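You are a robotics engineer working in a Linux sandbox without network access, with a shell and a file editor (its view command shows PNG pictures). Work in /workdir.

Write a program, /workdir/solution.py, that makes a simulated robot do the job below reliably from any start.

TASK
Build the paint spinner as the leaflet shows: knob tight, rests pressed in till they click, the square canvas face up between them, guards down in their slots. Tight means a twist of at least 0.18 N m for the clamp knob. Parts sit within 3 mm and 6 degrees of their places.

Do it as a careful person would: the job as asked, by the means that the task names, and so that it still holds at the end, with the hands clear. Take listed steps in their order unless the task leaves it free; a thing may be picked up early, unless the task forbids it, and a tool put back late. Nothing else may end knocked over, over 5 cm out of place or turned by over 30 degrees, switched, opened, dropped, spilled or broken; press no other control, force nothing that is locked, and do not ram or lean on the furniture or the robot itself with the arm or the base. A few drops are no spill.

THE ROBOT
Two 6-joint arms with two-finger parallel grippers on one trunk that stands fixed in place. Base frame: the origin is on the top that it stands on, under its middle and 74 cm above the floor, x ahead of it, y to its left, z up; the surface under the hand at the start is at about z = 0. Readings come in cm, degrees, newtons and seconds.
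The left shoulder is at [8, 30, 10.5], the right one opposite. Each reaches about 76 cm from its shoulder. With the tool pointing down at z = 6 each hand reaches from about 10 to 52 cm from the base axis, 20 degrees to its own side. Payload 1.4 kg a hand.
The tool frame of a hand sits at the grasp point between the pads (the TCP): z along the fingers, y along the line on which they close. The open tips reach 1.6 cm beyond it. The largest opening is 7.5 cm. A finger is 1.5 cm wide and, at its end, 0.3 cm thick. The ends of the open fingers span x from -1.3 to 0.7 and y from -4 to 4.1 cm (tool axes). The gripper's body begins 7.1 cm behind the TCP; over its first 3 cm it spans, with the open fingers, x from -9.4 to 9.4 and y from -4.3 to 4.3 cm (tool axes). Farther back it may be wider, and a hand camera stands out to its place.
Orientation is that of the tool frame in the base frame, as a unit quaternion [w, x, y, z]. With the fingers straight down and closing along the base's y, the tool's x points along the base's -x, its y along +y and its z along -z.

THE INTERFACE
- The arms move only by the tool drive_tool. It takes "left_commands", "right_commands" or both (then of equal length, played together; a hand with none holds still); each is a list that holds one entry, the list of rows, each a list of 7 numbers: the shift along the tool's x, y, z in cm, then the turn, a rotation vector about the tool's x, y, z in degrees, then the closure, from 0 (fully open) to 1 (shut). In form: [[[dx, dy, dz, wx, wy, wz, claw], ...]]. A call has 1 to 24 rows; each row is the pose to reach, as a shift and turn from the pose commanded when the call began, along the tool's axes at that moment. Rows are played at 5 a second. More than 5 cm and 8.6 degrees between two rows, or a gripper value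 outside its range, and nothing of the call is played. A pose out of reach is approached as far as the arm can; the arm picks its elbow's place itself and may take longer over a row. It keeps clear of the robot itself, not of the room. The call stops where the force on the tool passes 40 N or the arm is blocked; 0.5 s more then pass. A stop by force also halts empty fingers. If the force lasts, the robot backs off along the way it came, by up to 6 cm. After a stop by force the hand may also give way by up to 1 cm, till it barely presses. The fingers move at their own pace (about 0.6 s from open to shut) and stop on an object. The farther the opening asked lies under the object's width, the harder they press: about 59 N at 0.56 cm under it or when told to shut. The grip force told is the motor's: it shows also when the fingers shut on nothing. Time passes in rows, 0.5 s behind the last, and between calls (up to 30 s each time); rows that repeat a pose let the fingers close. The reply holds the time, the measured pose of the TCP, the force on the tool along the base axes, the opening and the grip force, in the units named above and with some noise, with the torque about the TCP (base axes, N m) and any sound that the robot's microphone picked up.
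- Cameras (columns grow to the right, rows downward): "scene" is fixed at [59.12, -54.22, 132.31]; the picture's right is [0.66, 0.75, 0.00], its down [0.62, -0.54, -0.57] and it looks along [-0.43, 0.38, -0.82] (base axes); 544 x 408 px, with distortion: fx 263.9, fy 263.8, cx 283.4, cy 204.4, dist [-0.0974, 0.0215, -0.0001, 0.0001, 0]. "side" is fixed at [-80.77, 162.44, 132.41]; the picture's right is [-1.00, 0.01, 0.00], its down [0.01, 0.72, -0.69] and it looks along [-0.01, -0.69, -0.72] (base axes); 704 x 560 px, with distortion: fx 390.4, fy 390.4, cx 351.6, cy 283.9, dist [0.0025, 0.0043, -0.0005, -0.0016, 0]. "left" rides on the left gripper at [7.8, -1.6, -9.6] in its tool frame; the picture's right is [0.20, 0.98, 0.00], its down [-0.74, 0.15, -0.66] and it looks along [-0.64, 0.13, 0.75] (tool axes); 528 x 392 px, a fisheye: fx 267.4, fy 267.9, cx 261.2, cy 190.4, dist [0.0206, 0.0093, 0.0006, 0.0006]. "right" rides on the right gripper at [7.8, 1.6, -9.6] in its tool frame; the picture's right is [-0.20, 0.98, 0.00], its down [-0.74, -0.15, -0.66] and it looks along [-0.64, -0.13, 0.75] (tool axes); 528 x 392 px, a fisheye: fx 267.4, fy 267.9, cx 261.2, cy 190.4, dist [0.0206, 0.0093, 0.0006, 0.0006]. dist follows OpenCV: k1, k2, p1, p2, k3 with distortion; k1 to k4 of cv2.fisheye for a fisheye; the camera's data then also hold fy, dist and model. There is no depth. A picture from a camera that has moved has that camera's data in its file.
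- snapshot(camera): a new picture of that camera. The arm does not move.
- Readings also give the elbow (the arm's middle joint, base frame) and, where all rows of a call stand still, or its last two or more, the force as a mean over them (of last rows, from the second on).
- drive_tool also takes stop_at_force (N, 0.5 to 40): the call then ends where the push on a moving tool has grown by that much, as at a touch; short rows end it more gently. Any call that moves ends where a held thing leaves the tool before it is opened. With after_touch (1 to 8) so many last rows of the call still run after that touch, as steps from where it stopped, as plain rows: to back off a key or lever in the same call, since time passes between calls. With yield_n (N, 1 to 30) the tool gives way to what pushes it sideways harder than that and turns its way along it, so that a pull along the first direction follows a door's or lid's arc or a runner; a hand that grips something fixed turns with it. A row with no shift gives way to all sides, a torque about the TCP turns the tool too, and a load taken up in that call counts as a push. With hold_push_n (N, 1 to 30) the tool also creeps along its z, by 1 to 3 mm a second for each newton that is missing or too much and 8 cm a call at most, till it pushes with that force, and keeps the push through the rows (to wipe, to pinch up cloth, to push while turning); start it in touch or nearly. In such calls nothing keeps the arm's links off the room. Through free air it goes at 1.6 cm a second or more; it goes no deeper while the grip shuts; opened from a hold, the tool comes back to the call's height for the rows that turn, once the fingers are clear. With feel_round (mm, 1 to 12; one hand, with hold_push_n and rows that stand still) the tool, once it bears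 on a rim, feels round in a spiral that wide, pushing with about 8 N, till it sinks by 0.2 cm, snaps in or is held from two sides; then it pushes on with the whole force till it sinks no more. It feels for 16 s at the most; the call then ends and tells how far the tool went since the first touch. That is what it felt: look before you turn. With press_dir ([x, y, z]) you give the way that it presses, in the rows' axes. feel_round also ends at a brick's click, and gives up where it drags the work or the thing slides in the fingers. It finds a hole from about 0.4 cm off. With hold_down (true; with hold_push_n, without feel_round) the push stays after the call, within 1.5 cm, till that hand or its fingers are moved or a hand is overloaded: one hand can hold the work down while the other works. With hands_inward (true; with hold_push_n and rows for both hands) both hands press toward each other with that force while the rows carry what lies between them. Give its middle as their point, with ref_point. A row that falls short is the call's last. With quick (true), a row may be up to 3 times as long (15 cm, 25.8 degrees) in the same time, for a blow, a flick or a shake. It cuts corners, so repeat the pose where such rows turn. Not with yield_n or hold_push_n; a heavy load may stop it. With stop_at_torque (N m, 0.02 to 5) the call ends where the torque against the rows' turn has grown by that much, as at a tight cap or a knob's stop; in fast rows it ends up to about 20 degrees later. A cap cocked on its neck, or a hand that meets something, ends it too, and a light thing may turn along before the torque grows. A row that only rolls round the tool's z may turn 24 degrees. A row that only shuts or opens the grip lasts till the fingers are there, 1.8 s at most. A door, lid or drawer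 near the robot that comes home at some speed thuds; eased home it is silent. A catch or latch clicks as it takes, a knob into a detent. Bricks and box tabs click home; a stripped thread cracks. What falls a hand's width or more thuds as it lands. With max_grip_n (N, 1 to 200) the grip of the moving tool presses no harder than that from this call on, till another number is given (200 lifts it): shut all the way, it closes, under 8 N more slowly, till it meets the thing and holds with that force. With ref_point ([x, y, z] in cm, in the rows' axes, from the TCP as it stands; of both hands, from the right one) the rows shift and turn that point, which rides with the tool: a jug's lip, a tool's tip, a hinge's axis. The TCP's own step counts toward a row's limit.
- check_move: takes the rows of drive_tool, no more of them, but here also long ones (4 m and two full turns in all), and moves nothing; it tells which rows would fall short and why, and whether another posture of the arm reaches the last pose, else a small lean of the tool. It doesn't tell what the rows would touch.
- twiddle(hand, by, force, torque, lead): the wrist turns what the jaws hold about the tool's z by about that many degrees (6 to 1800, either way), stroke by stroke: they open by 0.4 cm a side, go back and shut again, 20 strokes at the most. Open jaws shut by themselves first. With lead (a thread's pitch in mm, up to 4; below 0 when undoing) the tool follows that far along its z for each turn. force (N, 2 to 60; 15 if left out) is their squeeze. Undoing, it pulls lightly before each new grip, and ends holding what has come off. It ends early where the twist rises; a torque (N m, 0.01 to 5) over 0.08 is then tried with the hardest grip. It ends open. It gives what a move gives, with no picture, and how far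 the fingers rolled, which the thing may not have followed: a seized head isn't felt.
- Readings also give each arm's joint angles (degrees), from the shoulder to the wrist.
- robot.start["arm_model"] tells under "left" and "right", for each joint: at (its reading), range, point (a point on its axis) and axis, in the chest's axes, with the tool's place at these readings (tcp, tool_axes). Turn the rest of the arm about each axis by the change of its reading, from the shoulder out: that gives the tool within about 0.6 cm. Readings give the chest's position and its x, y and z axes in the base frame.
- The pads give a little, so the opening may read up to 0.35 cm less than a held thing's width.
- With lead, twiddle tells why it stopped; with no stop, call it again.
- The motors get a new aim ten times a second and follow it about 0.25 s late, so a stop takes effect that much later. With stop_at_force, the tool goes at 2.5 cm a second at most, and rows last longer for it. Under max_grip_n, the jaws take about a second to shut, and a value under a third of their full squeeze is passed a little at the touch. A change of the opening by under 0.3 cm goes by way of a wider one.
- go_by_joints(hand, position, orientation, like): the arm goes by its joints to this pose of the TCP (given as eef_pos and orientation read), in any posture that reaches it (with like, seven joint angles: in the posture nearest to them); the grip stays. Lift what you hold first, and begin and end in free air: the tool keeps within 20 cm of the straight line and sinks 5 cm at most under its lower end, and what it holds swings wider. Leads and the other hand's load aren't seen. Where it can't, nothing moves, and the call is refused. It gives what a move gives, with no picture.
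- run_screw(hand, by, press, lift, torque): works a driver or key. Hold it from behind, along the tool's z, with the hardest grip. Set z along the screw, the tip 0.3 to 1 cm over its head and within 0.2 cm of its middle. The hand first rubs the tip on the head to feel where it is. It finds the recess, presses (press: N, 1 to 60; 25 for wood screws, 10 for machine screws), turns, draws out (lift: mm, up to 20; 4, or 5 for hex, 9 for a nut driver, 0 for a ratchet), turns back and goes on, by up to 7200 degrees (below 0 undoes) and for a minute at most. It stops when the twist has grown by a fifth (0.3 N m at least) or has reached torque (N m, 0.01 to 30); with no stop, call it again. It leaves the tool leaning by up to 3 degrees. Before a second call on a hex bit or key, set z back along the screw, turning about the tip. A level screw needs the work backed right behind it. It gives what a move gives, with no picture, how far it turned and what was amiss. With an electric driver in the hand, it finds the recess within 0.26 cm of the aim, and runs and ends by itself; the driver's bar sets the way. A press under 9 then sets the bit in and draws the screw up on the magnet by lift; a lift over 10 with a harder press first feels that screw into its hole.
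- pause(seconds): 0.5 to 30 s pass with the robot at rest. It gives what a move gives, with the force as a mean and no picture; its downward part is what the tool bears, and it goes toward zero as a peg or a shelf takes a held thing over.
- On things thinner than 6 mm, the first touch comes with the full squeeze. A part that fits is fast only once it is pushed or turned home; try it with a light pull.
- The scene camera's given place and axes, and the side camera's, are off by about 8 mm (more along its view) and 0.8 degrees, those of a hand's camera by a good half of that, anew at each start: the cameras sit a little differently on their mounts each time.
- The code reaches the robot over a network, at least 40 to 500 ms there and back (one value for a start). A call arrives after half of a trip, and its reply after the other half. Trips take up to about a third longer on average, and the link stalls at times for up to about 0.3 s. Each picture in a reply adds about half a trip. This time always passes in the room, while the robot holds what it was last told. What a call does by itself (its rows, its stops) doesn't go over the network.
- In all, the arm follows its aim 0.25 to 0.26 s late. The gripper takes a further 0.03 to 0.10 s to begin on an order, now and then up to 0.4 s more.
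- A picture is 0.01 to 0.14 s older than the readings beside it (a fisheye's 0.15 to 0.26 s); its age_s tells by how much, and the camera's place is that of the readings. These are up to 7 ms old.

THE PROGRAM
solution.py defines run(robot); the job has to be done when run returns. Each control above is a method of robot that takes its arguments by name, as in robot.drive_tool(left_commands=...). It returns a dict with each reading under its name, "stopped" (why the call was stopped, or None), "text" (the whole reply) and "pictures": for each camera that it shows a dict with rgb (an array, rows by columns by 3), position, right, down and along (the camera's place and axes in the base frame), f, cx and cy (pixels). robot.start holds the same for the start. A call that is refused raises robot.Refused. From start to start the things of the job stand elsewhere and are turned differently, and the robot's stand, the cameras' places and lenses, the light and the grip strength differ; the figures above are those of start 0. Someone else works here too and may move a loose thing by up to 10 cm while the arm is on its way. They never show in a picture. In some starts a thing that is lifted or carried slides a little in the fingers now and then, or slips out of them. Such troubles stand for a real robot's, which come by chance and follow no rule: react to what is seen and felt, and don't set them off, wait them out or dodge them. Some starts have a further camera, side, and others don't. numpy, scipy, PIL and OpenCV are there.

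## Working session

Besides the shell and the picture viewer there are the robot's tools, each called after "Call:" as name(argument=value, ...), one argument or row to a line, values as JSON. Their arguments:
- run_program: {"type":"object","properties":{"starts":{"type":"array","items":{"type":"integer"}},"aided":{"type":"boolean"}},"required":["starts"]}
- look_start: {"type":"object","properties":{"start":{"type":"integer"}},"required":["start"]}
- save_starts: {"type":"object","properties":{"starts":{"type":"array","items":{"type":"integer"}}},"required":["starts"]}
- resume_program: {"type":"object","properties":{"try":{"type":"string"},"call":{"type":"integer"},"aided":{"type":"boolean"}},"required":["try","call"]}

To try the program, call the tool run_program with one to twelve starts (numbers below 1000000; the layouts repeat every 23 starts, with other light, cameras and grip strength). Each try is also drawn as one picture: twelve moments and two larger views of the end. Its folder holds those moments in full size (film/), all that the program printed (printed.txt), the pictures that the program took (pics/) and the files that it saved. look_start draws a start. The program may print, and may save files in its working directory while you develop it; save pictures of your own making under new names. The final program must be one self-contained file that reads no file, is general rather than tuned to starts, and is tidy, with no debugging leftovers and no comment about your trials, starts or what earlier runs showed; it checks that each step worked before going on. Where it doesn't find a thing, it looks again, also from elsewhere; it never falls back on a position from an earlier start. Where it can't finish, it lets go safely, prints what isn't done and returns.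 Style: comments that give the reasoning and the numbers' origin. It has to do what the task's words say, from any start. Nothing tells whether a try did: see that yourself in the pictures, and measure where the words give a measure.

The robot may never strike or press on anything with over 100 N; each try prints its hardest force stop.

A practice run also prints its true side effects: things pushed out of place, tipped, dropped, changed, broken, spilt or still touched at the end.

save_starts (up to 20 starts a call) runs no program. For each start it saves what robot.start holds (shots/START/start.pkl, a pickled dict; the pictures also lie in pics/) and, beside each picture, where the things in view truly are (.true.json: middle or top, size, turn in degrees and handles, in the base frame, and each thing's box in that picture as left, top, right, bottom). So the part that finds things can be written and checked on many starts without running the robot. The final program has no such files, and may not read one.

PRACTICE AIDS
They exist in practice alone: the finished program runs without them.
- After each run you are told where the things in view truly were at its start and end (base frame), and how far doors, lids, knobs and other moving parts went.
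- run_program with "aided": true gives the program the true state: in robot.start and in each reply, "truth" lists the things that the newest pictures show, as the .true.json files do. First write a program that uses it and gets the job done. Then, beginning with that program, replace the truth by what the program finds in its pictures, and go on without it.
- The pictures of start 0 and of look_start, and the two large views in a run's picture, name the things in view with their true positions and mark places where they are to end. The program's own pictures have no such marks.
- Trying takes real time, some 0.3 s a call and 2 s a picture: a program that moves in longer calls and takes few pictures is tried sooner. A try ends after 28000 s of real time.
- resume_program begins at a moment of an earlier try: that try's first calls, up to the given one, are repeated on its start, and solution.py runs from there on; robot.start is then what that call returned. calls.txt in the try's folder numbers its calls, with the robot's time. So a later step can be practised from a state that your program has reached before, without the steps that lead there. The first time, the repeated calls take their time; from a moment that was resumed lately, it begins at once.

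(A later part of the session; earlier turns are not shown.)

```bash
cd /workdir/dev; cat src/60_hands.py | head -300
```

```text
# ---------------------------------------------------------------- handling

# The last 2.8 cm of a finger's gripping face, as points (x, z) of the tool frame.
PAD = grid(np.arange(-3, 0.56, 0.05), np.arange(-1.2, 1.61, 0.05))
PAD = PAD[PAD[:, 0] > -0.72 - 0.89 * (1.4 - PAD[:, 1]).clip(0)]
# How far the fingers reach down a part's sides: to 1.5 mm and more above its underside.
BITE = {BEARING: 0.66, SPACER: 1.1, HUB: 1.9, BLACK_ARM: 0.95, ORANGE_ARM: 0.95, KNOB: 1.4, REST: 1.25, GUARD: 2.6}
# From how far the hand comes in, and goes out, along its fingers.
APPROACH = {CANVAS: 4.6, GUARD: 4.0}
# Room for a part that slides out along the fingers while it is carried.
SLIDE = 2.0
# The height of the point that meets the pin or the hole first.
MOUTH = {ORANGE_ARM: 0.6, REST: -0.9}


def symmetries(kind):
    return turn(2, np.arange(0, 360, 15 if kind.is_round else 360 / kind.turns))


def side_grasps(kind, leans=range(-84, 91, 6), is_makeshift=False):
    """Tool poses that grip a part across its y axis, and what speaks against each. The tool may
    lean about that axis, since the wrist's stop rules out an upright tool far from the shoulder."""
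    options, (_, width, top), bite = [], kind.size, BITE[kind]
    # An arm is held beside its notch, where the other arm is to lie, best with the notch in view.
    places = {0: 0} if kind.is_round else {3: 0, 4.5: 0.4, 6.2: 1, 7.5: 2, -3.4: 1.5, -5.5: 2, -7.4: 3}
    if kind is GUARD:
        places = {x: (x / 7) ** 2 for x in np.arange(-9.6, 9.7, 1.6)}
    elif is_makeshift and kind.pins:
        width, top, bite = 2 * kind.pins[-1][0], kind.pins[-1][2], 1.1
    elif is_makeshift:
        places, bite = {8.3: 0, -8.3: 0}, 0.7
    # The less the tool leans, the more steeply its camera looks on a rest, and the better it tells its place.
    best_lean, leeway = {REST: (-6, 22), GUARD: (6, 45)}.get(kind, (6, 22))
    for lean in leans:
        tool = hand_down(0, lean)
        pad = PAD @ tool[:3, [0, 2]].T
        low = pad[:, 2].min()
        offset = [-pad[pad[:, 2] < low + bite, 0].mean(), 0, top - bite - low]
        if kind.is_round and not (is_makeshift or -36 <= lean <= 48):
            offset = kind.middle - place(tool, [-0.15, 0, 1.6 - 0.22 * kind.size[0]])
        options += [(shift([x, 0, 0]) @ shift(offset) @ tool, cost + ((lean - best_lean) / leeway) ** 2)
                    for x, cost in places.items()]
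    tools, costs = map(np.array, zip(*options))
    return width, tools, tools, tools, costs


def face_grasps(kind):
    around, side = grid(range(0, 360, 15), [-90, 90]).T
    tools = shift(kind.middle) @ turn(2, around) @ turn(0, side) @ shift([0.15, 0, -1.1])
    return kind.size[2], tools, tools, tools, np.zeros(len(tools))


def all_grasps(thing, is_makeshift):
    """The width gripped, the tool's poses before the grip, in it and after it, and the costs. A makeshift grasp will
    do to move a part aside: an arm by its very end, hub or rest by the pin on top, a disc on its rim by both faces."""
    kind = thing.kind
    if kind is CANVAS:
        return canvas_grasps()
    if is_makeshift and kind.is_round and not kind.pins:
        return face_grasps(kind)
    return side_grasps(kind, range(-180, 180, 10) if tilt(thing.pose) > 60 else range(-84, 91, 6), is_makeshift)


def canvas_grasps():
    """The canvas is wider than the hand opens, so it is gripped by its thickness, beside the middle
    of an edge, where a rest will be. Near the bench the hand has to dip; the canvas then tips by as
    much when the fingers shut. Where it has to dip over the rests too, the far edge is set down first."""
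    options = []
    for side, (along, slant), roll, dip, last_dip in itertools.product(
            (-1, 1), [(4, -15), (4, 0), (4.2, 15), (4.6, 30), (5.1, 45)], (-90, 90), range(4, 25, 4), (0, 2.5, 5, 8)):
        at = upright([-5.1, side * along, 0.9], -side * slant)
        taking, holding, leaving = (at @ hand_down(0, 90 - d) @ turn(2, roll) @ shift([0.6, 0, -0.3])
                                    for d in (dip, 0, last_dip))
        options.append((taking, holding, leaving, (dip / 12) ** 2 + (last_dip / 4) ** 2))
    return CANVAS.size[2], *map(np.array, zip(*options))


class Seat:
    """Where a part may end: `places` in the frame of the bench under its `carrier` (a built-in thing, or else
    the base), what speaks against each, and the `depth` that it slides down from where it first meets it."""

    def __init__(self, bench, carrier, places, depth, costs=0.0, is_final=True):
        self.bench, self.carrier, self.places, self.depth = bench, carrier, places.reshape(-1, 4, 4), depth
        self.costs, self.is_final = np.zeros(len(self.places)) + costs, is_final

    @property
    def frame(self):
        return flattened(self.carrier.pose) if self.carrier else self.bench.base


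class Hold:
    """How a part is to be taken and where to, and then how it sits in the hand. `taking`, `holding` and
    `leaving` are the tool's poses relative to the part before the grip, in it and after it."""

    def __init__(self, arm, thing, source, grasp, opening, way_out, seat, spot, cost):
        self.arm, self.thing, self.kind, self.source = arm, thing, thing.kind, source
        self.width, self.taking, self.holding, self.leaving = grasp
        self.opening, self.way_out, self.seat, self.spot, self.cost = opening, way_out, seat, spot, cost
        self.mouth, self.misses = MOUTH.get(self.kind, 0) * UP, -1
        self.square_up(self.taking)

    def square_up(self, tool):
        """Takes the tool's pose relative to the part. The pads centre the part and square it between them,
        so only its shift and turn along them count."""
        self.in_tool = inverse(self.holding @ twist(untwist(inverse(self.taking) @ tool) * [1, 0, 1, 0, 1, 0]))
        self.in_camera = inverse(self.arm.mount()) @ self.in_tool

    @property
    def pose(self):
        return self.arm.tool() @ self.in_tool

    @property
    def solid(self):
        return Solid(self.pose @ shift(self.kind.middle), self.kind.size / 2 + 0.1)

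    @property
    def goal(self):
        """The part's pose when the fingers are to open. If it is tipped, its lowest edge is on the seat."""
        tipped = self.leaving @ inverse(self.holding)
        rise = np.abs(tipped[2, :2] * self.kind.size[:2]).max() / 2 - tipped[2, 3]
        return self.seat.frame @ self.spot @ shift(rise * UP) @ tipped

    @property
    def height(self):
        return place(self.pose, self.mouth)[2] - place(self.goal, self.mouth)[2]

    def tool_at(self, height):
        return shift(height * UP) @ self.goal @ inverse(self.in_tool)


class Hands(Bench):
    """Takes parts up, carries them and brings them over their places."""

    def strain(self, arm, tools, opening, ignore=()):
        """What speaks against each series of tool poses: joints near their stops, things near the
        hand. At a series' first pose the fingertips may just touch the ground."""
        q = arm.joints_for(tools)
        room = np.minimum(room_in_joints(q), np.nan_to_num(q[..., 2] - STRAIGHT)).min(-1)
        costs, good = np.full(room.shape, np.inf), np.flatnonzero(room > 2)
        for first in range(0, len(good), 200):
            some = good[first:first + 200]
            gaps = arm.clearance(q.reshape(room.size, -1, 6)[some], opening, NO_LOAD, ["clutter", *ignore],
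                                 None if arm.other.is_busy else arm.other.parked)
            at_first, later = gaps[:, 0], gaps[:, 1:].min(1)
            costs.flat[some] = np.where(np.minimum(at_first + 0.15, later) > 0.05,
                                        3 * ramp(later, 0.7, 0) ** 2 + 4 * ramp(at_first, 0.05, -0.1), np.inf)
        return costs + 2 * ramp(room, 9, 2) ** 2 + (np.nan_to_num(q[..., 0, 4:] / [80, 200]) ** 2).sum(-1)

    def gap_at(self, points, thing, *ignore):
        """How far points are from all but one thing."""
        return np.min([solid.distance(points) for name, solid in self.solids.items()
                       if not name.startswith((thing.name, "clutter", *ignore))], 0)

    def way_out(self, thing):
        """The shift that frees a part: straight up, or aslant from under an overhang or from beside a shoulder."""
        if thing.kind is GUARD:
            return ((POST_TOP - 0.3 if thing.is_built_in else 4.5) + SLIDE) * UP
        balls, lift = thing.kind.balls(), 3.0
        ways = np.array([UP] + [hand_down(0, 180 - slant, yaw)[:3, 2]
                                for slant, yaw in grid([30, 55], range(0, 360, 30))])
        points = place(thing.pose, balls[:, :3]) + ways[:, None, None] * lift * np.array([0.55, 0.8, 1])[:, None, None]
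        gaps = (self.gap_at(points, thing, "stand") - balls[:, 3]).min((1, 2))
        from_feet = cdist((thing.middle + lift * ways) * [1, 1, 0], [arm.foot for arm in self.arms]).min(1)
        gaps = np.minimum(gaps, 0.35 + (from_feet - 10) / 10)
        return lift * ways[0 if gaps[0] > 0.35 else gaps.argmax()]

    def plan_hold(self, thing, seat, arms=None, is_makeshift=False):
        """The best way to take a thing so that the same hand can lower it into its seat, or None."""
        kind, best, back = thing.kind, None, shift(-APPROACH.get(thing.kind, 3.0) / 2 * UP)
        width, taking, holding, leaving, costs = all_grasps(thing, is_makeshift)
        sources, way_out = thing.pose @ symmetries(kind), self.way_out(thing)
        if kind.reversible and tilt(thing.pose) > 60:
            sources = np.vstack([sources, kind.turned_over(sources)])
        for arm in arms or (self.right, self.left):
            at = seat.frame @ seat.places[:, None] @ leaving
            series = [at, shift(0.6 * UP) @ at, at @ back @ back, shift((seat.depth + 2.5) * UP) @ at]
            placing = self.strain(arm, np.stack(series, 2), width + 1, [thing.name]) + seat.costs[:, None]
            later = placing.min(0) + (costs if seat.is_final else 0.15 * costs.clip(max=12))
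            # The right hand does the work where it can, so that the left one is free to watch.
            later += arm is self.left and kind is not GUARD
            usable = np.flatnonzero(later < min(later.min() + 9, best.cost if best else np.inf))
            for spare, cost in ((2.2, 0), (1.1, 0.6), (0.6, 2)) if len(usable) else ():
                if best and best.cost < later.min() + cost:
                    break
                at = sources[:, None] @ taking[usable]
                series = [at, shift(0.6 * UP * (kind is not CANVAS)) @ at, at @ back, at @ back @ back]
                total = self.strain(arm, np.stack(series, 2), width + spare) + later[usable] + cost
                for tool in thing.bad_grasps:
                    total += 2.5 * ramp(norm((at - tool)[..., :3, :3]).max(-1), 0.7, 0.2)
                top, eyes = place(thing.pose, 2 * kind.middle), (at @ arm.mount())[..., :3, 3]
                total += 2 * np.any([solid.hides(top, eyes) for solid in self.screens(thing.name)], 0)
                good = np.isfinite(total)
                # A finger's side may brush a neighbour, but its tip must not come down on one.
                tips = place(at[good], grid([-0.7, 0.55], np.array([-1, 1]) * (width + spare + 0.7) / 2, [1.5]))
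                total[good] += 12 * ramp(self.gap_at(tips + 0.6 * UP, thing).min(-1), 0.65, 0.1) ** 2
                lifted = shift(np.outer([0, 0.2, 0.6, 1], way_out)) @ at[good][:, None]
                total[good] += 0.5 * self.strain(arm, lifted, width - 0.3, [thing.name])
                i, j = np.unravel_index(total.argmin(), total.shape)
                if total[i, j] < (best.cost if best else np.inf):
                    k = usable[j]
                    best = Hold(arm, thing, sources[i], (width, taking[k], holding[k], leaving[k]), width + spare,
                                way_out, seat, seat.places[placing[:, k].argmin()], total[i, j])
        return best

    def sight_loose(self, hold, reach):
        """Where the part lies as this hand's camera sees it, which cancels the errors of the hand's pose.
        One that is hidden, as a bearing's face is when seen edge on, is taken to lie where it was last seen."""
        kind, view, screens = close_up(hold.kind), hold.arm.look(), self.screens(hold.thing.name)
        traced = trace(kind, hold.source, view, 1, screens)
        is_edge_on = kind is BEARING and abs(unit(place(inverse(hold.source), view.eye) - kind.middle)[2]) < 0.3
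        if traced is None or traced[-1] < 0.25 * kind.is_round or is_edge_on:
            return
        slant = 0.02 if tilt(hold.source) < 5 else 2
        spread = [0.5, 0.5, 0.15 if slant < 1 else 0.5,
                  slant + (kind is GUARD_FACE), slant, 0.01 if kind.is_round else 3]
        starts = around(hold.source, reach)
        if kind is GUARD_FACE:
            # The camera looks along a guard, so it cannot tell where that is lengthwise.
            starts, spread[0] = hold.source @ shift(np.outer([0, -reach, reach], [0, 1, 0])), 0.12
        elif kind.turns == 2:
            # An arm that has been shifted lengthwise would still half fit its old place.
            starts = np.vstack([starts, along(hold.source, 1.5, 6)])
        pose, score = best_of(kind, starts, [view], spread, screens, 0.62 if kind is GUARD_FACE else 0.8)
        # One picture tells little of the distance, so the part is slid along the line of sight to its known height.
        sight = place(pose, kind.middle) - view.eye
        if slant > 1:
            pose = shift(sight * (place(hold.source, kind.middle) - view.eye - sight)[2] / sight[2]) @ pose
        note('sight', kind.name, score, pose[:3, 3] - hold.source[:3, 3])
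        if score > {HUB_BODY: 0.36, ORANGE_ARM: 0.5}.get(kind, 0.28) and norm((pose - hold.source)[:3, 3]) < 2:
            hold.source = pose
        elif not (kind is GUARD_FACE and hold.thing.bad_grasps):
            # A guard that has just been found again in the same place is merely hard to see from here.
            raise Lost(f"the {kind.name} is no longer where it was")

    def reach_for(self, hold):
        """Brings the fingers round a part, steering by the hand's own camera."""
        arm, kind = hold.arm, hold.kind
        tool = hold.source @ hold.taking
        arm.travel(arm.joints_for(tool @ shift(-APPROACH.get(kind, 3.0) * UP)), hold.opening, 3, [arm.joints_for(tool)])
        self.sight_loose(hold, 0.5)
        for _ in range(3):
            tool = hold.source @ hold.taking
            if arm.straight(tool, 0.7, 3, stop_at_force=22):
                raise Trouble(f"the fingers meet something beside the {kind.name}")
            arm.settle(tool, UP)
            self.sight_loose(hold, 0.25)
            miss = place(inverse(hold.source) @ arm.tool(), UP) - place(hold.taking, UP)
            if norm(miss * [0.4 if kind is GUARD else 1, 1, 1]) < 0.25:
                break

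    def drag(self, hold):
        """Presses the corner of the shut fingertips on a part and draws it along."""
        arm = hold.arm
        for way in (0 * UP, hold.way_out):
            arm.straight(shift(way) @ arm.tool(arm.aim), 0.4, 2, hold_push_n=4, press_dir=arm.down)
            note('drag', sense(arm), arm.tool()[:3, 3], [t['centre'] for t in REC.last_truth if t['name'] == TN[hold.kind.name]])
        self.put(hold.thing, shift(hold.way_out) @ hold.source)
        arm.retreat(0, 3)

    def take(self, hold):
        arm, kind = hold.arm, hold.kind
        found = inverse(hold.source) @ arm.tool()
        if kind is CANVAS:
            arm.straight(shift(-8 * hold.taking[2, 2] * UP) @ arm.tool(arm.aim), 0.4, 2, 0, max_grip_n=10)
        if abs(arm.grip(0, 50) - hold.width + 0.1) > 0.4:
            raise Lost(f"the fingers shut to {arm.width} cm on the {kind.name}")
        hold.square_up(found)
        note('gripped', arm.width, untwist(inverse(hold.taking) @ found))
        self.put(hold.thing, None)
        hold.thing.is_built_in = False
        balls = kind.balls()
        arm.load = np.c_[place(hold.in_tool, balls[:, :3]), balls[:, 3]]
        if kind is GUARD:
            arm.load[1::2, 2] += SLIDE
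        arm.straight(shift(hold.way_out) @ arm.tool(arm.aim), 0.8, 1)
        self.check_grip(hold)

    @staticmethod
    def check_grip(hold):
        if abs(hold.arm.width - hold.width + 0.1) > min(0.4, hold.width / 2):
            raise Lost(f"the {hold.kind.name} has slipped from the fingers")

    def look_at_base(self, arm, screens=()):
        """A picture from this hand and one from the other, taken anew if they show that the base has moved."""
        for _ in range(2):
            base = self.base
            views = [self.anchored(each.look(), screens) for each in (arm, arm.other)]
            if self.base is base:
                break
        return views

    def anchored(self, view, screens=()):
        """Sets a picture's camera pose right by the marks on the tray or, where they are hidden, by the posts.
        For the guards the cameras look from outside the base, and then its rim helps, above all with its turn."""
        sighting = sight_base(view, self.base)
        if not sighting:
            guess = guess_base(view)
            sighting = guess is not None and sight_base(view, flattened(guess), (1, 0.5), 7)
        if sighting:
```

```bash
cd /workdir/dev; cat src/60_hands.py | tail -n +301
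```

```text
            seen, doubt = view.pose @ sighting.seen, 0.04
            if sighting.marks >= 7 and norm(place(seen - self.base, MARK_POINTS)[:, :2]).max() > 0.9:
                self.move_base(seen)
        else:
            kind = RIM if self.built(CANVAS) else POSTS
            screens = [*screens, *self.screens(("post", "rim")), view.arm.other]
            shown = (trace(kind, self.base, view, 1, screens) or [0])[-1]
            tells_turn = kind is RIM and shown > 0.25
            spread = [0.25, 0.25, 0.15, 0.2, 0.2, 1.5 if tells_turn else 0.4]
            seen, score = best_of(kind, around(self.base, 0.8), [view], spread, screens, 0.55 if shown > 0.3 else -1)
            note('anchor posts', view.arm.hand, shown, score)
            if shown < 0.08 or score < 0.5:
                view.doubt = 0.22
                return view
            if tells_turn:
                self.track_base(view.eye, seen)
            doubt = 0.08
        note('anchor', view.arm.hand, sighting.marks if sighting else 0, untwist(inverse(self.base) @ seen)[[0, 1, 2, 5]])
        view.pose, view.doubt = self.base @ inverse(seen) @ view.pose, doubt
        return view

    def post_watcher(self, hold, anew=False):
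        """Puts the free hand where its camera sees the held part past the other hand, and from another side
        than that does or, `anew`, than it did itself. It should see the tray's marks or the posts as well."""
        arm, is_guard = hold.arm.other, hold.kind is GUARD
        points = place(shift(-UP) @ hold.pose, grid([-10.8, 10.8], [0], [-2, 0.5, 4, 8, 12]) if is_guard
                       else self.rng.permutation(hold.kind.balls())[:16, :3])
        middle, screens = points.mean(0), self.screens() + [hold.arm]
        q, cameras = self.camera_postures(arm, middle, 24, 50, width=1.1 if is_guard else 0.45)
        q, cameras = np.vstack([arm.q, q]), np.vstack([[arm.tool() @ arm.mount()], cameras])
        sights = cameras[:, :3, 3] - middle
        merit = (2 * self.would_show(arm, cameras, points, screens).mean(1) - norm(sights) / 40
                 - np.abs(q - arm.q).max(1) / 600 - 2 * ramp(hold.arm.gap_to(*arm.balls(q)), 8, 3))
        sights = unit(sights)
        if is_guard:
            posts = place(hold.goal, grid([-13, -9.9, 9.9, 13], [-1.8, 1.8], [3, 6.4]))
            merit += (1.5 * ramp(np.abs(sights @ hold.goal[:3, 1]), 0.1, 0.45)
                      + 2 * self.would_show(arm, cameras, posts, screens).mean(1))
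        else:
            marks = place(self.base, MARK_POINTS)
            sharp = ramp(self.sharpness(self.narrow_view[arm], cameras, marks), 2.5, 5)
            other_sight = unit((hold.arm.tool() @ hold.arm.mount())[:3, 3] - middle)
            merit += (norm(np.cross(sights, other_sight)) - 0.7 * sights[:, 2] ** 2
                      + 1.2 * (sharp * self.would_show(arm, cameras, marks, screens)).mean(1))
        merit[0] += 0.35
        merit -= anew * ramp(sights @ sights[0], 0.8, 1)
        for best in np.argsort(-merit)[:2]:
            with contextlib.suppress(OutOfReach):
                return best and arm.travel(q[best], 0.5, 3)

    def fit_built(self, thing, pose, views, screens, reach=0.45, may_tip=True):
        """Fits a built-in part that may have shifted or turned a little from `pose`."""
        kind = close_up(thing.kind)
        screens = [*screens, *self.screens(kind.name), *(self.solids[other.name] for other in self.built(KNOB, REST)
                                                         if other is not thing)]
        spread = [0.25, 0.25, *([0.2, 1, 1] if may_tip else [0.04, 0.3, 0.3]), 0.01 if kind.is_round else 5]
        pose, score = best_of(kind, around(pose, reach), views, spread, screens, 0.55 if reach else -1)
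        if kind is BEARING:
            # One that has missed the pin's top by a little hangs on it at about 25 degrees.
            cocked = thing.pose @ shift(0.7 * UP) @ turn(2, np.arange(0, 360, 45)) @ turn(1, 25) @ shift(-kind.middle)
            return best_of(kind, [pose, *cocked], views, [0.25, 0.25, 0.2, 6, 6, 0.01], screens, 0.8)
        return pose, score

    def sight_held(self, hold, views):
        """Measures how the part sits in the hand; views[0] is that hand's own. Returns whether it was made out."""
        kind, start = close_up(hold.kind), views[0].pose @ hold.in_camera
        screens, across = self.screens() + [hold.arm], np.abs(hold.in_tool[1, :3])
        spread = np.r_[0.25 - 0.12 * across, 1 + 3 * across] * [1, 1, 1, 1, 1, 0.01 if kind.is_round else 1]
        starts = [start]
        # A large part may have slid out along the fingers, or swung about the pads, and still be held.
        if kind is GUARD_FACE:
            # Its own hand sees a guard edge on, so across its plane the pads tell more than the pictures.
            starts, spread = [seek_guard(start, views[1], screens)], [0.4, 0.35 * views[0].doubt, 0.4, 0.12, 2, 0.12]
        elif not kind.is_round:
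            slides, swings = grid(np.arange(0, SLIDE if kind is CANVAS else 0.1, 0.6), [0, -7, 7]).T
            starts = start @ inverse(hold.in_tool) @ shift(np.outer(slides, UP)) @ turn(1, swings) @ hold.in_tool
        if kind is CANVAS:
            starts = [*starts, best_of(kind, starts, views[1:], 3 * spread, screens, 0.7, (12, 8, 5, 3))[0]]
        pose, score = start, 0
        if starts[0] is not None:
            enough = 0.72 if kind is CANVAS else 0.62
            pose, score = best_of(kind, starts, views, spread, screens, enough, (8, 5, 3, 2, 1.5))
        note('held', kind.name, score, untwist(inverse(start) @ pose), rel(self, pose), '' if score else 'UNSEEN', tell(hold.kind))
        hold.in_camera = inverse(views[0].pose) @ pose
        if kind is GUARD_FACE:
            hold.square_up(inverse(hold.arm.mount() @ hold.in_camera))
        hold.in_tool = inverse(hold.arm.tool()) @ pose
        return score > 0.25

    def bring(self, hold, height):
        """Moves the held part through free air till its mouth is exactly over its place."""
        hold.arm.straight(hold.tool_at(height), 0.7, 3)
        hold.arm.settle(hold.tool_at(height), place(hold.in_tool, hold.mouth))

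    def slide(self, hold, height, step=0.4, **options):
        """Takes the held part straight down or up."""
        arm = hold.arm
        tool = arm.tool(arm.aim)
        way = place(hold.goal, hold.mouth) + height * UP - place(tool @ hold.in_tool, hold.mouth)
        stopped = arm.straight(shift(way) @ tool, step, 2, **options)
        note('slide', height, rel(self, hold.pose), sense(arm), tell(hold.kind))
        return stopped

    def move_cross(self, move):
        """Notes that the cross has moved, with all that is on it."""
        for thing in self.built(BLACK_ARM, ORANGE_ARM, KNOB, REST, CANVAS):
            self.put(thing, move @ thing.pose)

    def spin(self, angle):
        axis = shift(self.built(ORANGE_ARM)[0].pose[:3, 3])
        self.move_cross(axis @ turn(2, angle) @ inverse(axis))

    def sight_cross(self, views, screens=()):
        """Follows the cross, which spins at a touch. The arm laid last shows best. The one under it
        lies square to it but for 2 degrees of play."""
        arms = self.built(ORANGE_ARM, BLACK_ARM) * (not self.built(CANVAS))
        for upper in arms[:1]:
            best, best_score = upper.pose, 0.3
            for angle in sorted(range(-88, 89, 8), key=abs):
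                start = upper.pose @ turn(2, angle)
                pose, score = self.fit_built(upper, start, views, screens, 0 if angle else 0.45, False)
                if score - abs(angle) / 450 > best_score and norm((pose - self.base)[:2, 3]) < 0.9:
                    best, best_score = pose, score
                if best_score > 0.7 or self.left.is_busy or self.right.is_busy:
                    break
            note('cross', best_score, rel(self, best), tell(upper.kind))
            self.move_cross(flattened(best) @ inverse(flattened(upper.pose)))
        for lower in arms[1:]:
            square = min(arms[0].pose @ turn(2, [90, 270]), key=lambda pose: np.abs(pose - lower.pose).sum())
            pose, score = self.fit_built(lower, square, views, screens, 0, False)
            off = untwist(inverse(square) @ pose)
            note('lower', score, rel(self, pose), tell(lower.kind))
            is_likely = score > 0.3 and norm(off[:2]) < 0.4 and abs(off[5]) < 3.5
            self.put(lower, shift(ARM_Z * UP) @ flattened(pose if is_likely else square))
        for rest in self.built(REST):
            self.put(rest, min(self.holes(), key=lambda hole: norm(hole[2][:3, 3] - rest.middle))[2])

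    def holes(self):
        """The four places for rests: the arm, the turn to its end, and the pose there with x pointing outward."""
        return [(thing, end, flattened(thing.pose) @ turn(2, end) @ shift([HOLE_AT, 0, KNOB_Z]))
                for thing in self.built(ORANGE_ARM, BLACK_ARM) for end in (0, 180)]

    def carry(self, hold):
        """Carries the part over its place and posts the other hand to watch."""
        arm = hold.arm
        # A guard, which may have slid, is kept up to 1 cm higher where wrist and elbow allow it.
        q = arm.joints_for(hold.tool_at(hold.seat.depth + 2.5 + np.c_[[0, 0.5, 1]] * (hold.kind is GUARD)))
        room = np.where(q[:, 2] > STRAIGHT, arm.clearance(q, ignore=["other arm"]), -99)
        arm.travel(q[room.argmax()], None, 2, [arm.joints_for(hold.tool_at(0))])
        self.check_grip(hold)
        if hold.seat.is_final and not arm.other.is_busy:
            self.post_watcher(hold)

    def aim(self, hold):
        """Measures where the held part is, and the cross if it goes there. A hand that holds the cross
        sees little, so the other then goes by its own picture alone, which shows both."""
        is_alone = hold.arm.other.is_busy
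        views = [hold.arm.look()] if is_alone else self.look_at_base(hold.arm, [hold.solid])
        is_seen = self.sight_held(hold, views)
        if hold.seat.carrier and (is_alone or hold.height > hold.seat.depth + 1.3):
            self.sight_cross(views, [hold.arm, hold.solid])
        return is_seen or is_alone

    def hover(self, hold, gap=0.3):
        """Brings the part to `gap` over where it first meets its seat, measuring twice on the way. After
        two misses the measure is likely to be off again, so the part is aimed 2.5 mm to one side after another."""
        hold.misses += 1
        for height in (1.8 * gap, gap):
            if not self.aim(hold):
                self.post_watcher(hold, True)
                self.aim(hold)
            hold.in_tool = hold.in_tool @ shift(place(turn(2, 120 * hold.misses), [0.25 * (hold.misses > 1), 0, 0]))
            self.bring(hold, hold.seat.depth + height)

    def feel(self, hold, width=4):
        """Has a part that bears on a rim feel round for its way in. Returns whether it sank."""
        arm, before = hold.arm, hold.height
        arm.send(np.array([arm.command] * 2), hold_push_n=7, feel_round=width, press_dir=arm.down)
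        if not hold.kind.is_round:
            # An arm is held off its middle, so the hand also sinks if it only swings between the pads.
            self.aim(hold)
        note('felt', hold.height - before, sense(arm), tell(hold.kind))
        return hold.height < before - 0.3

    def dab(self, hold):
        """Works the orange arm into the black one's notch, which it may ride on, 6 mm too high. Under a push the
        black one would only turn along, so the orange one is lifted, moved a little, and set down again."""
        if hold.kind is not ORANGE_ARM or hold.height > 0.95:
            return False
        arm, axis = hold.arm, shift(hold.goal[:3, 3])
        for number, angle in enumerate((-1.3, 1.3, 0, -2.6, 2.6, -0.7, 0.7, 0)):
            move = shift(place(turn(2, 135 * number), [0.12, 0, 0])) @ axis @ turn(2, angle) @ inverse(axis)
            arm.straight(move @ hold.tool_at(1.1), 0.4, 1)
            arm.straight(move @ hold.tool_at(0), 0.4, 2)
            note('dab', angle, rel(self, hold.pose), sense(arm), tell(ORANGE_ARM, BLACK_ARM))
            if hold.height < 0.3:
                return True
        return False

    def insert(self, hold):
        """Lowers the part into its seat. It first goes 5.5 mm in, which makes about 8 N if it bears on the rim
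        instead. Arm and fingers give by more than their readings tell, so cameras and force judge which it is."""
        depth = hold.seat.depth
        for _ in range(5):
            self.hover(hold)
            self.slide(hold, depth - 0.55)
            self.aim(hold)
            is_free = hold.height < depth - 0.3 and hold.arm.force[2] < 4.5
            for _ in range(3):
                if not (is_free or self.dab(hold) or self.feel(hold) or hold.height < 0.25):
                    break
                self.slide(hold, -0.35, stop_at_force=12)
                if hold.height < 0.25:
                    return hold.arm.ease()
                is_free = False
            # If it stuck only farther down, the aim was good.
            hold.misses -= hold.height < depth - 0.8
            self.slide(hold, depth + 2, 0.7)
            hold.arm.accept_position()
        raise Trouble(f"the {hold.kind.name} does not go into its place")

    @staticmethod
    def has_followed(hold, slack):
        """Whether both lower corners of a guard have gone down with the command. If one has not, the guard
        is circled on it, by 9 mm along and 6 mm across. The wrist takes up half of that, at under 3 N, which leaves
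        the base standing."""
        arm, corners = hold.arm, place(hold.in_tool, GUARD_CORNERS)
        tool, radii = arm.tool(arm.aim), np.r_[np.linspace(0.3, 0.9, 17), 0.4, 0]

        def lag():
            note(' lag', place(arm.tool() - tool, corners)[:, 2], sense(arm), tell(GUARD))
            return place(arm.tool() - tool, corners)[:, 2].max()

        if lag() > slack:
            circles = place(turn(2, 45 * np.arange(len(radii))), [1, 0, 0]) * np.outer(radii, [1, 0.65, 0])
            arm.follow(arm.joints_for(shift(circles @ hold.goal[:3, :3].T) @ tool), 1)
        return lag() < slack

    def set_down(self, hold):
        self.slide(hold, -0.25, 0.6, stop_at_force=10)
        hold.arm.ease()

    def let_go(self, hold):
        arm, kind = hold.arm, hold.kind
        arm.grip(hold.width + 1.2)
        arm.load = NO_LOAD
        self.put(hold.thing, hold.seat.frame @ hold.spot)
        arm.retreat(APPROACH.get(kind, 3.0))

    def put_back(self, hold):
        """Returns a part that is in the hand to where it was taken from. The hand's errors are the same there
        as when it took the part, so all that counts is how that sits before the camera."""
        hold.seat = Seat(self, None, inverse(self.base) @ hold.source, hold.way_out[2] - 2.5, is_final=False)
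        hold.spot, hold.leaving, hold.in_tool = hold.seat.places[0], hold.taking, hold.arm.mount() @ hold.in_camera
        hold.arm.travel(hold.arm.joints_for(hold.tool_at(hold.way_out[2])), None, 2)
        stages = np.arange(hold.way_out[2] - 3, 1, -0.8) if hold.kind is GUARD else []
        for _ in range(3):
            self.bring(hold, hold.way_out[2] - 1)
            for height in stages:
                self.slide(hold, height)
                if not self.has_followed(hold, 0.35):
                    break
            else:
                break
        self.set_down(hold)
        self.let_go(hold)
```

```bash
cd /workdir/dev; cat pl.py; ls ../runs/033_start1010; cat ../runs/033_start1010/printed.txt; wc -l ../runs/033_start1010/calls.txt; head -5 ../runs/033_start1010/calls.txt | cut -c1-300
```

```text
from lib import *
run=sys.argv[1]; C=plain(run)
if sys.argv[2]=='l':
    a,b=map(float,sys.argv[3:5]); s=''; last=0
    for n,t,k,f in C:
        if a<=t<=b:
            if f: p,h,q=plain_pic(f); print(s,'|',n,int(t),h[0],q.round().astype(int),chain(h,q)[-1][:3,3].round(1)); s=''
            else: s+=' %d'%round(t-last)
        last=t
else:
    ims=[]
    for n in map(int,sys.argv[2:]):
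        p,h,q=plain_pic(C[n-1][3]); im=p['rgb']; cv2.putText(im,'%d %s'%(n,h),(5,20),0,.6,(255,255,0),2); ims.append(im)
    mosaic(ims,3 if len(ims)>4 else 2)
calls.txt
film
film.png
pics
printed.txt
solution.py
Setback: stopped in row 14 (right hand): the held thing left the tool.
Setback: the bearing is no longer where it was.
The spinner is built.
953 ../runs/033_start1010/calls.txt
1 2.2 s drive_tool
2 4.4 s drive_tool
3 6.8 s drive_tool
4 9.3 s drive_tool
5 9.6 s snapshot
```

View /workdir/runs/033_start1010/film.png

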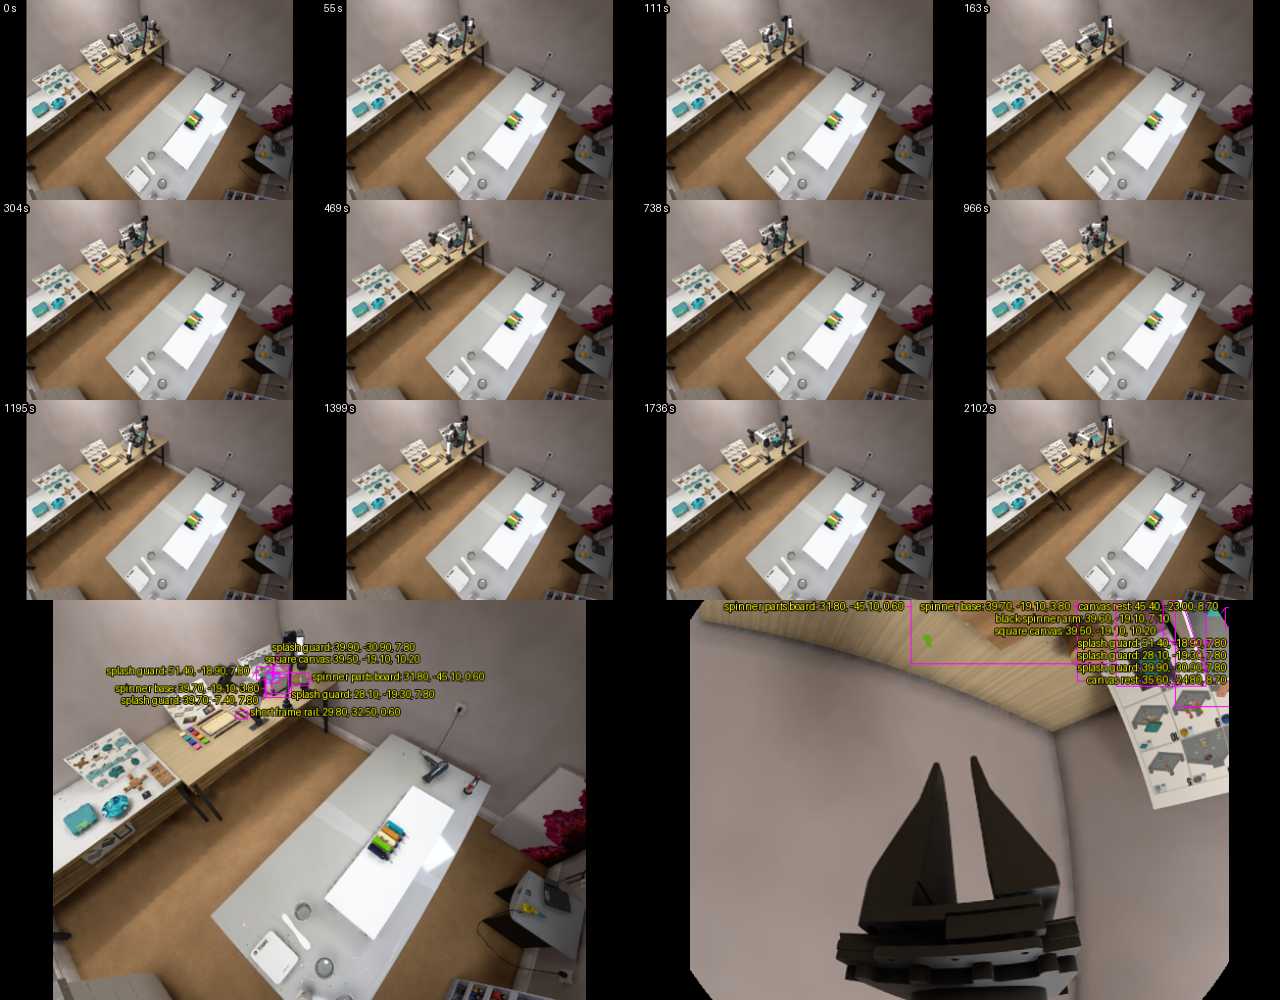

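```bash
cd /workdir/dev; python3 pl.py 033_start1010 l 0 420 | cut -c1-150
```

```text
 2 2 2 3 | 5 9 r [-33 -25  90  80   0   0] [ 23.2 -41.4  28.2]
 | 6 9 l [ 25 -26  91  79   1   0] [24.8 38.7 27.8]
 4 | 8 13 r [  2  -3  94  68 -34  35] [ 34.6 -17.6  22.9]
 5 4 | 11 24 r [ 73 -13 116  79  45 -86] [ 26.1 -14.8  20.6]
 5 | 13 29 r [  26  -26  125   34    0 -111] [ 38.3 -18.8  20.6]
 5 | 15 34 r [ 31  23  63  81  30 -41] [ 43.7 -20.3  22. ]
 5 3 | 18 42 r [ 14 -38 135  35   4 102] [ 33.6 -19.5  18.9]
 4 | 20 46 r [-40 -28 126  43 -46  90] [ 34.4 -34.5  23.6]
 4 | 22 50 r [ 26  22  54  85  14 105] [ 44.8 -11.   23.7]
 5 | 24 55 r [-54 -22 108  58  -6 110] [ 29.1 -51.9  24.4]
 5 2 | 27 62 r [ 29   5  95  81 -34  65] [23.9 -6.  19.4]
 5 2 | 30 69 r [-46  17  79  48  -6 114] [ 44.6 -62.3  21.4]
 4 | 32 74 r [-76 -26 124  38  16 105] [ 13.7 -62.4  20. ]
 4 | 34 78 r [-100  -13  109   77  -34   97] [ 14.8 -55.7  21.6]
 4 | 36 82 r [-45  24  71  84 -47 102] [ 44.  -47.   23.4]
 5 | 38 87 r [ 15  13  83  77 -39  81] [35.9 -7.9 21.9]
 3 | 40 91 r [ 36 -32 121  71 -30  89] [14.3 -9.1 20.5]
 5 | 42 96 r [-82 -12  98  81 -11  67] [ 16.6 -52.9  21.5]
 5 | 44 101 r [ 17  16  64  82 -27 108] [40.9 -7.8 27.6]
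 4 5 3 | 48 113 l [-82  31  63  49 -46  87] [ 27.9 -17.   24.8]
 5 4 | 51 123 l [-42  11 105   6  14 -83] [38.  -9.9 19. ]
 4 | 53 127 l [ -69   37   44   59  -37 -111] [ 32.9 -21.1  24.7]
 4 | 55 132 l [-38  28  60  76  23 -93] [34.6 -5.9 20.3]
 5 4 | 58 141 l [-48  23  58  58   6  89] [42.7 -6.3 26.5]
 3 | 60 144 l [-64  -2 116   5 -12 111] [33.  -8.6 23. ]
 3 | 62 147 l [-65   9  77  39 -18 112] [ 35.1 -10.6  32.6]
 4 | 64 152 l [-16  -3  85  75 -22 102] [40.7 30.7 27.3]
 3 | 66 155 l [-39 -27 114  73 -30  90] [29.9 25.9 23.1]
 3 | 68 158 l [-38  22  70  67 -27  99] [48.2 11.7 21.9]
 4 | 70 163 l [-87 -31 114  78  -4  88] [12.7 10.9 19.7]
 5 2 | 73 170 l [  8 -13 113  84 -38  63] [21.7 45.8 20. ]
 5 | 75 174 l [-1  8 83 69  8 76] [43.6 31.2 19. ]
 7 1 | 78 182 r [ 57  13  70  75  27 -13] [32.4 -4.7 23.1]
 5 1 | 81 188 r [ 61  16  69  74  31 100] [30.6  5.1 22.5]
 5 3 | 84 197 r [  24   18   61   82  -32 -107] [42.6 -8.3 24.3]
 28 | 86 225 r [70 23 94 57 -2 -1] [17.7  3.1  4.8]
 3 2 | 89 230 r [70 26 96 52 -2  0] [17.7  3.5  1.9]
 2 2 4 1 2 4 4 | 97 250 r [ 63   9  87  86  26 -20] [ 25.7 -10.3  18.4]
 4 | 99 255 r [ 86  30  67  80  42 -66] [22.8  8.2 19.4]
 3 | 101 258 r [ 88   9 105  67  41 -74] [21.  -1.1 14.9]
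 3 | 103 261 r [ 85  14 110  75  46 -68] [23.1 -6.2 13.1]
 5 3 4 | 107 274 l [-41   0 106  57  31 -68] [21.5  0.3 16.7]
 5 5 1 | 111 285 r [ 76  -6 128  52  -2   5] [10.3 -9.1  4.6]
 3 2 | 114 289 r [ 75  -2 131  46  -1   5] [10.9 -8.6  1.9]
 2 2 4 5 2 | 120 306 r [17 22 84 68 -1  6] [ 39.3 -19.1   9.7]
 | 121 306 l [-72  -5 134 -11 -20  22] [25.3 -6.1 11.8]
 3 | 123 309 r [17 23 87 64 -1  6] [ 39.7 -19.1   7.6]
 | 124 310 l [-72  -5 134 -11 -20  22] [25.3 -6.1 11.8]
 2 2 | 127 314 r [16 23 90 61 -2  6] [ 39.6 -19.1   6.5]
 | 128 314 l [-72  -5 134 -11 -20  21] [25.3 -6.  11.8]
 3 1 1 2 | 133 323 r [17 22 90 62 -2  6] [ 39.2 -19.    7.1]
 | 134 323 l [-72  -5 134 -11 -20  21] [25.3 -6.  11.8]
 4 | 136 327 r [ 20 -27 142  60   2  39] [ 17.9 -23.5   4.8]
 3 2 | 139 332 r [ 18 -23 147  52   2  38] [ 18.5 -23.7   1.8]
 2 2 3 | 143 339 r [17 22 84 69 -1  7] [ 39.4 -19.1   9.9]
 | 144 339 l [-72  -5 134 -11 -20  21] [25.3 -6.1 11.7]
 3 2 | 147 344 r [17 21 90 62 -1  6] [ 39.5 -19.1   7.6]
 | 148 344 l [-72  -5 134 -11 -20  21] [25.3 -6.1 11.7]
 2 2 | 151 349 r [16 22 91 61 -2  6] [ 39.5 -19.    6.5]
 | 152 349 l [-72  -5 134 -11 -20  21] [25.3 -6.1 11.7]
 3 1 1 2 | 157 357 r [17 21 89 63 -2  6] [ 39.1 -19.1   7.9]
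 | 158 358 l [-72  -5 134 -11 -20  21] [25.3 -6.  11.7]
 5 5 1 | 162 369 l [ 25  50  42  74  -3 -23] [50.3 50.   8.1]
 5 2 | 165 376 l [ 21  51  40  84  22 104] [53.5 46.   8.6]
 5 4 | 168 385 l [  15   24   93   39  -19 -110] [52.8 44.4  7.2]
 7 1 | 171 393 r [16 30 77 42 -5 78] [ 54.3 -10.2  11.7]
 5 3 | 174 402 r [ 23  52  29  84 -12 -88] [ 54.7 -10.   12.6]
 2 | 176 404 r [ 24  51  31  82 -12 -88] [54.5 -9.8 12.4]
 7 2 | 179 413 r [ 69 -13 130  67 -33 -72] [  7.1 -11.8   6.9]
```

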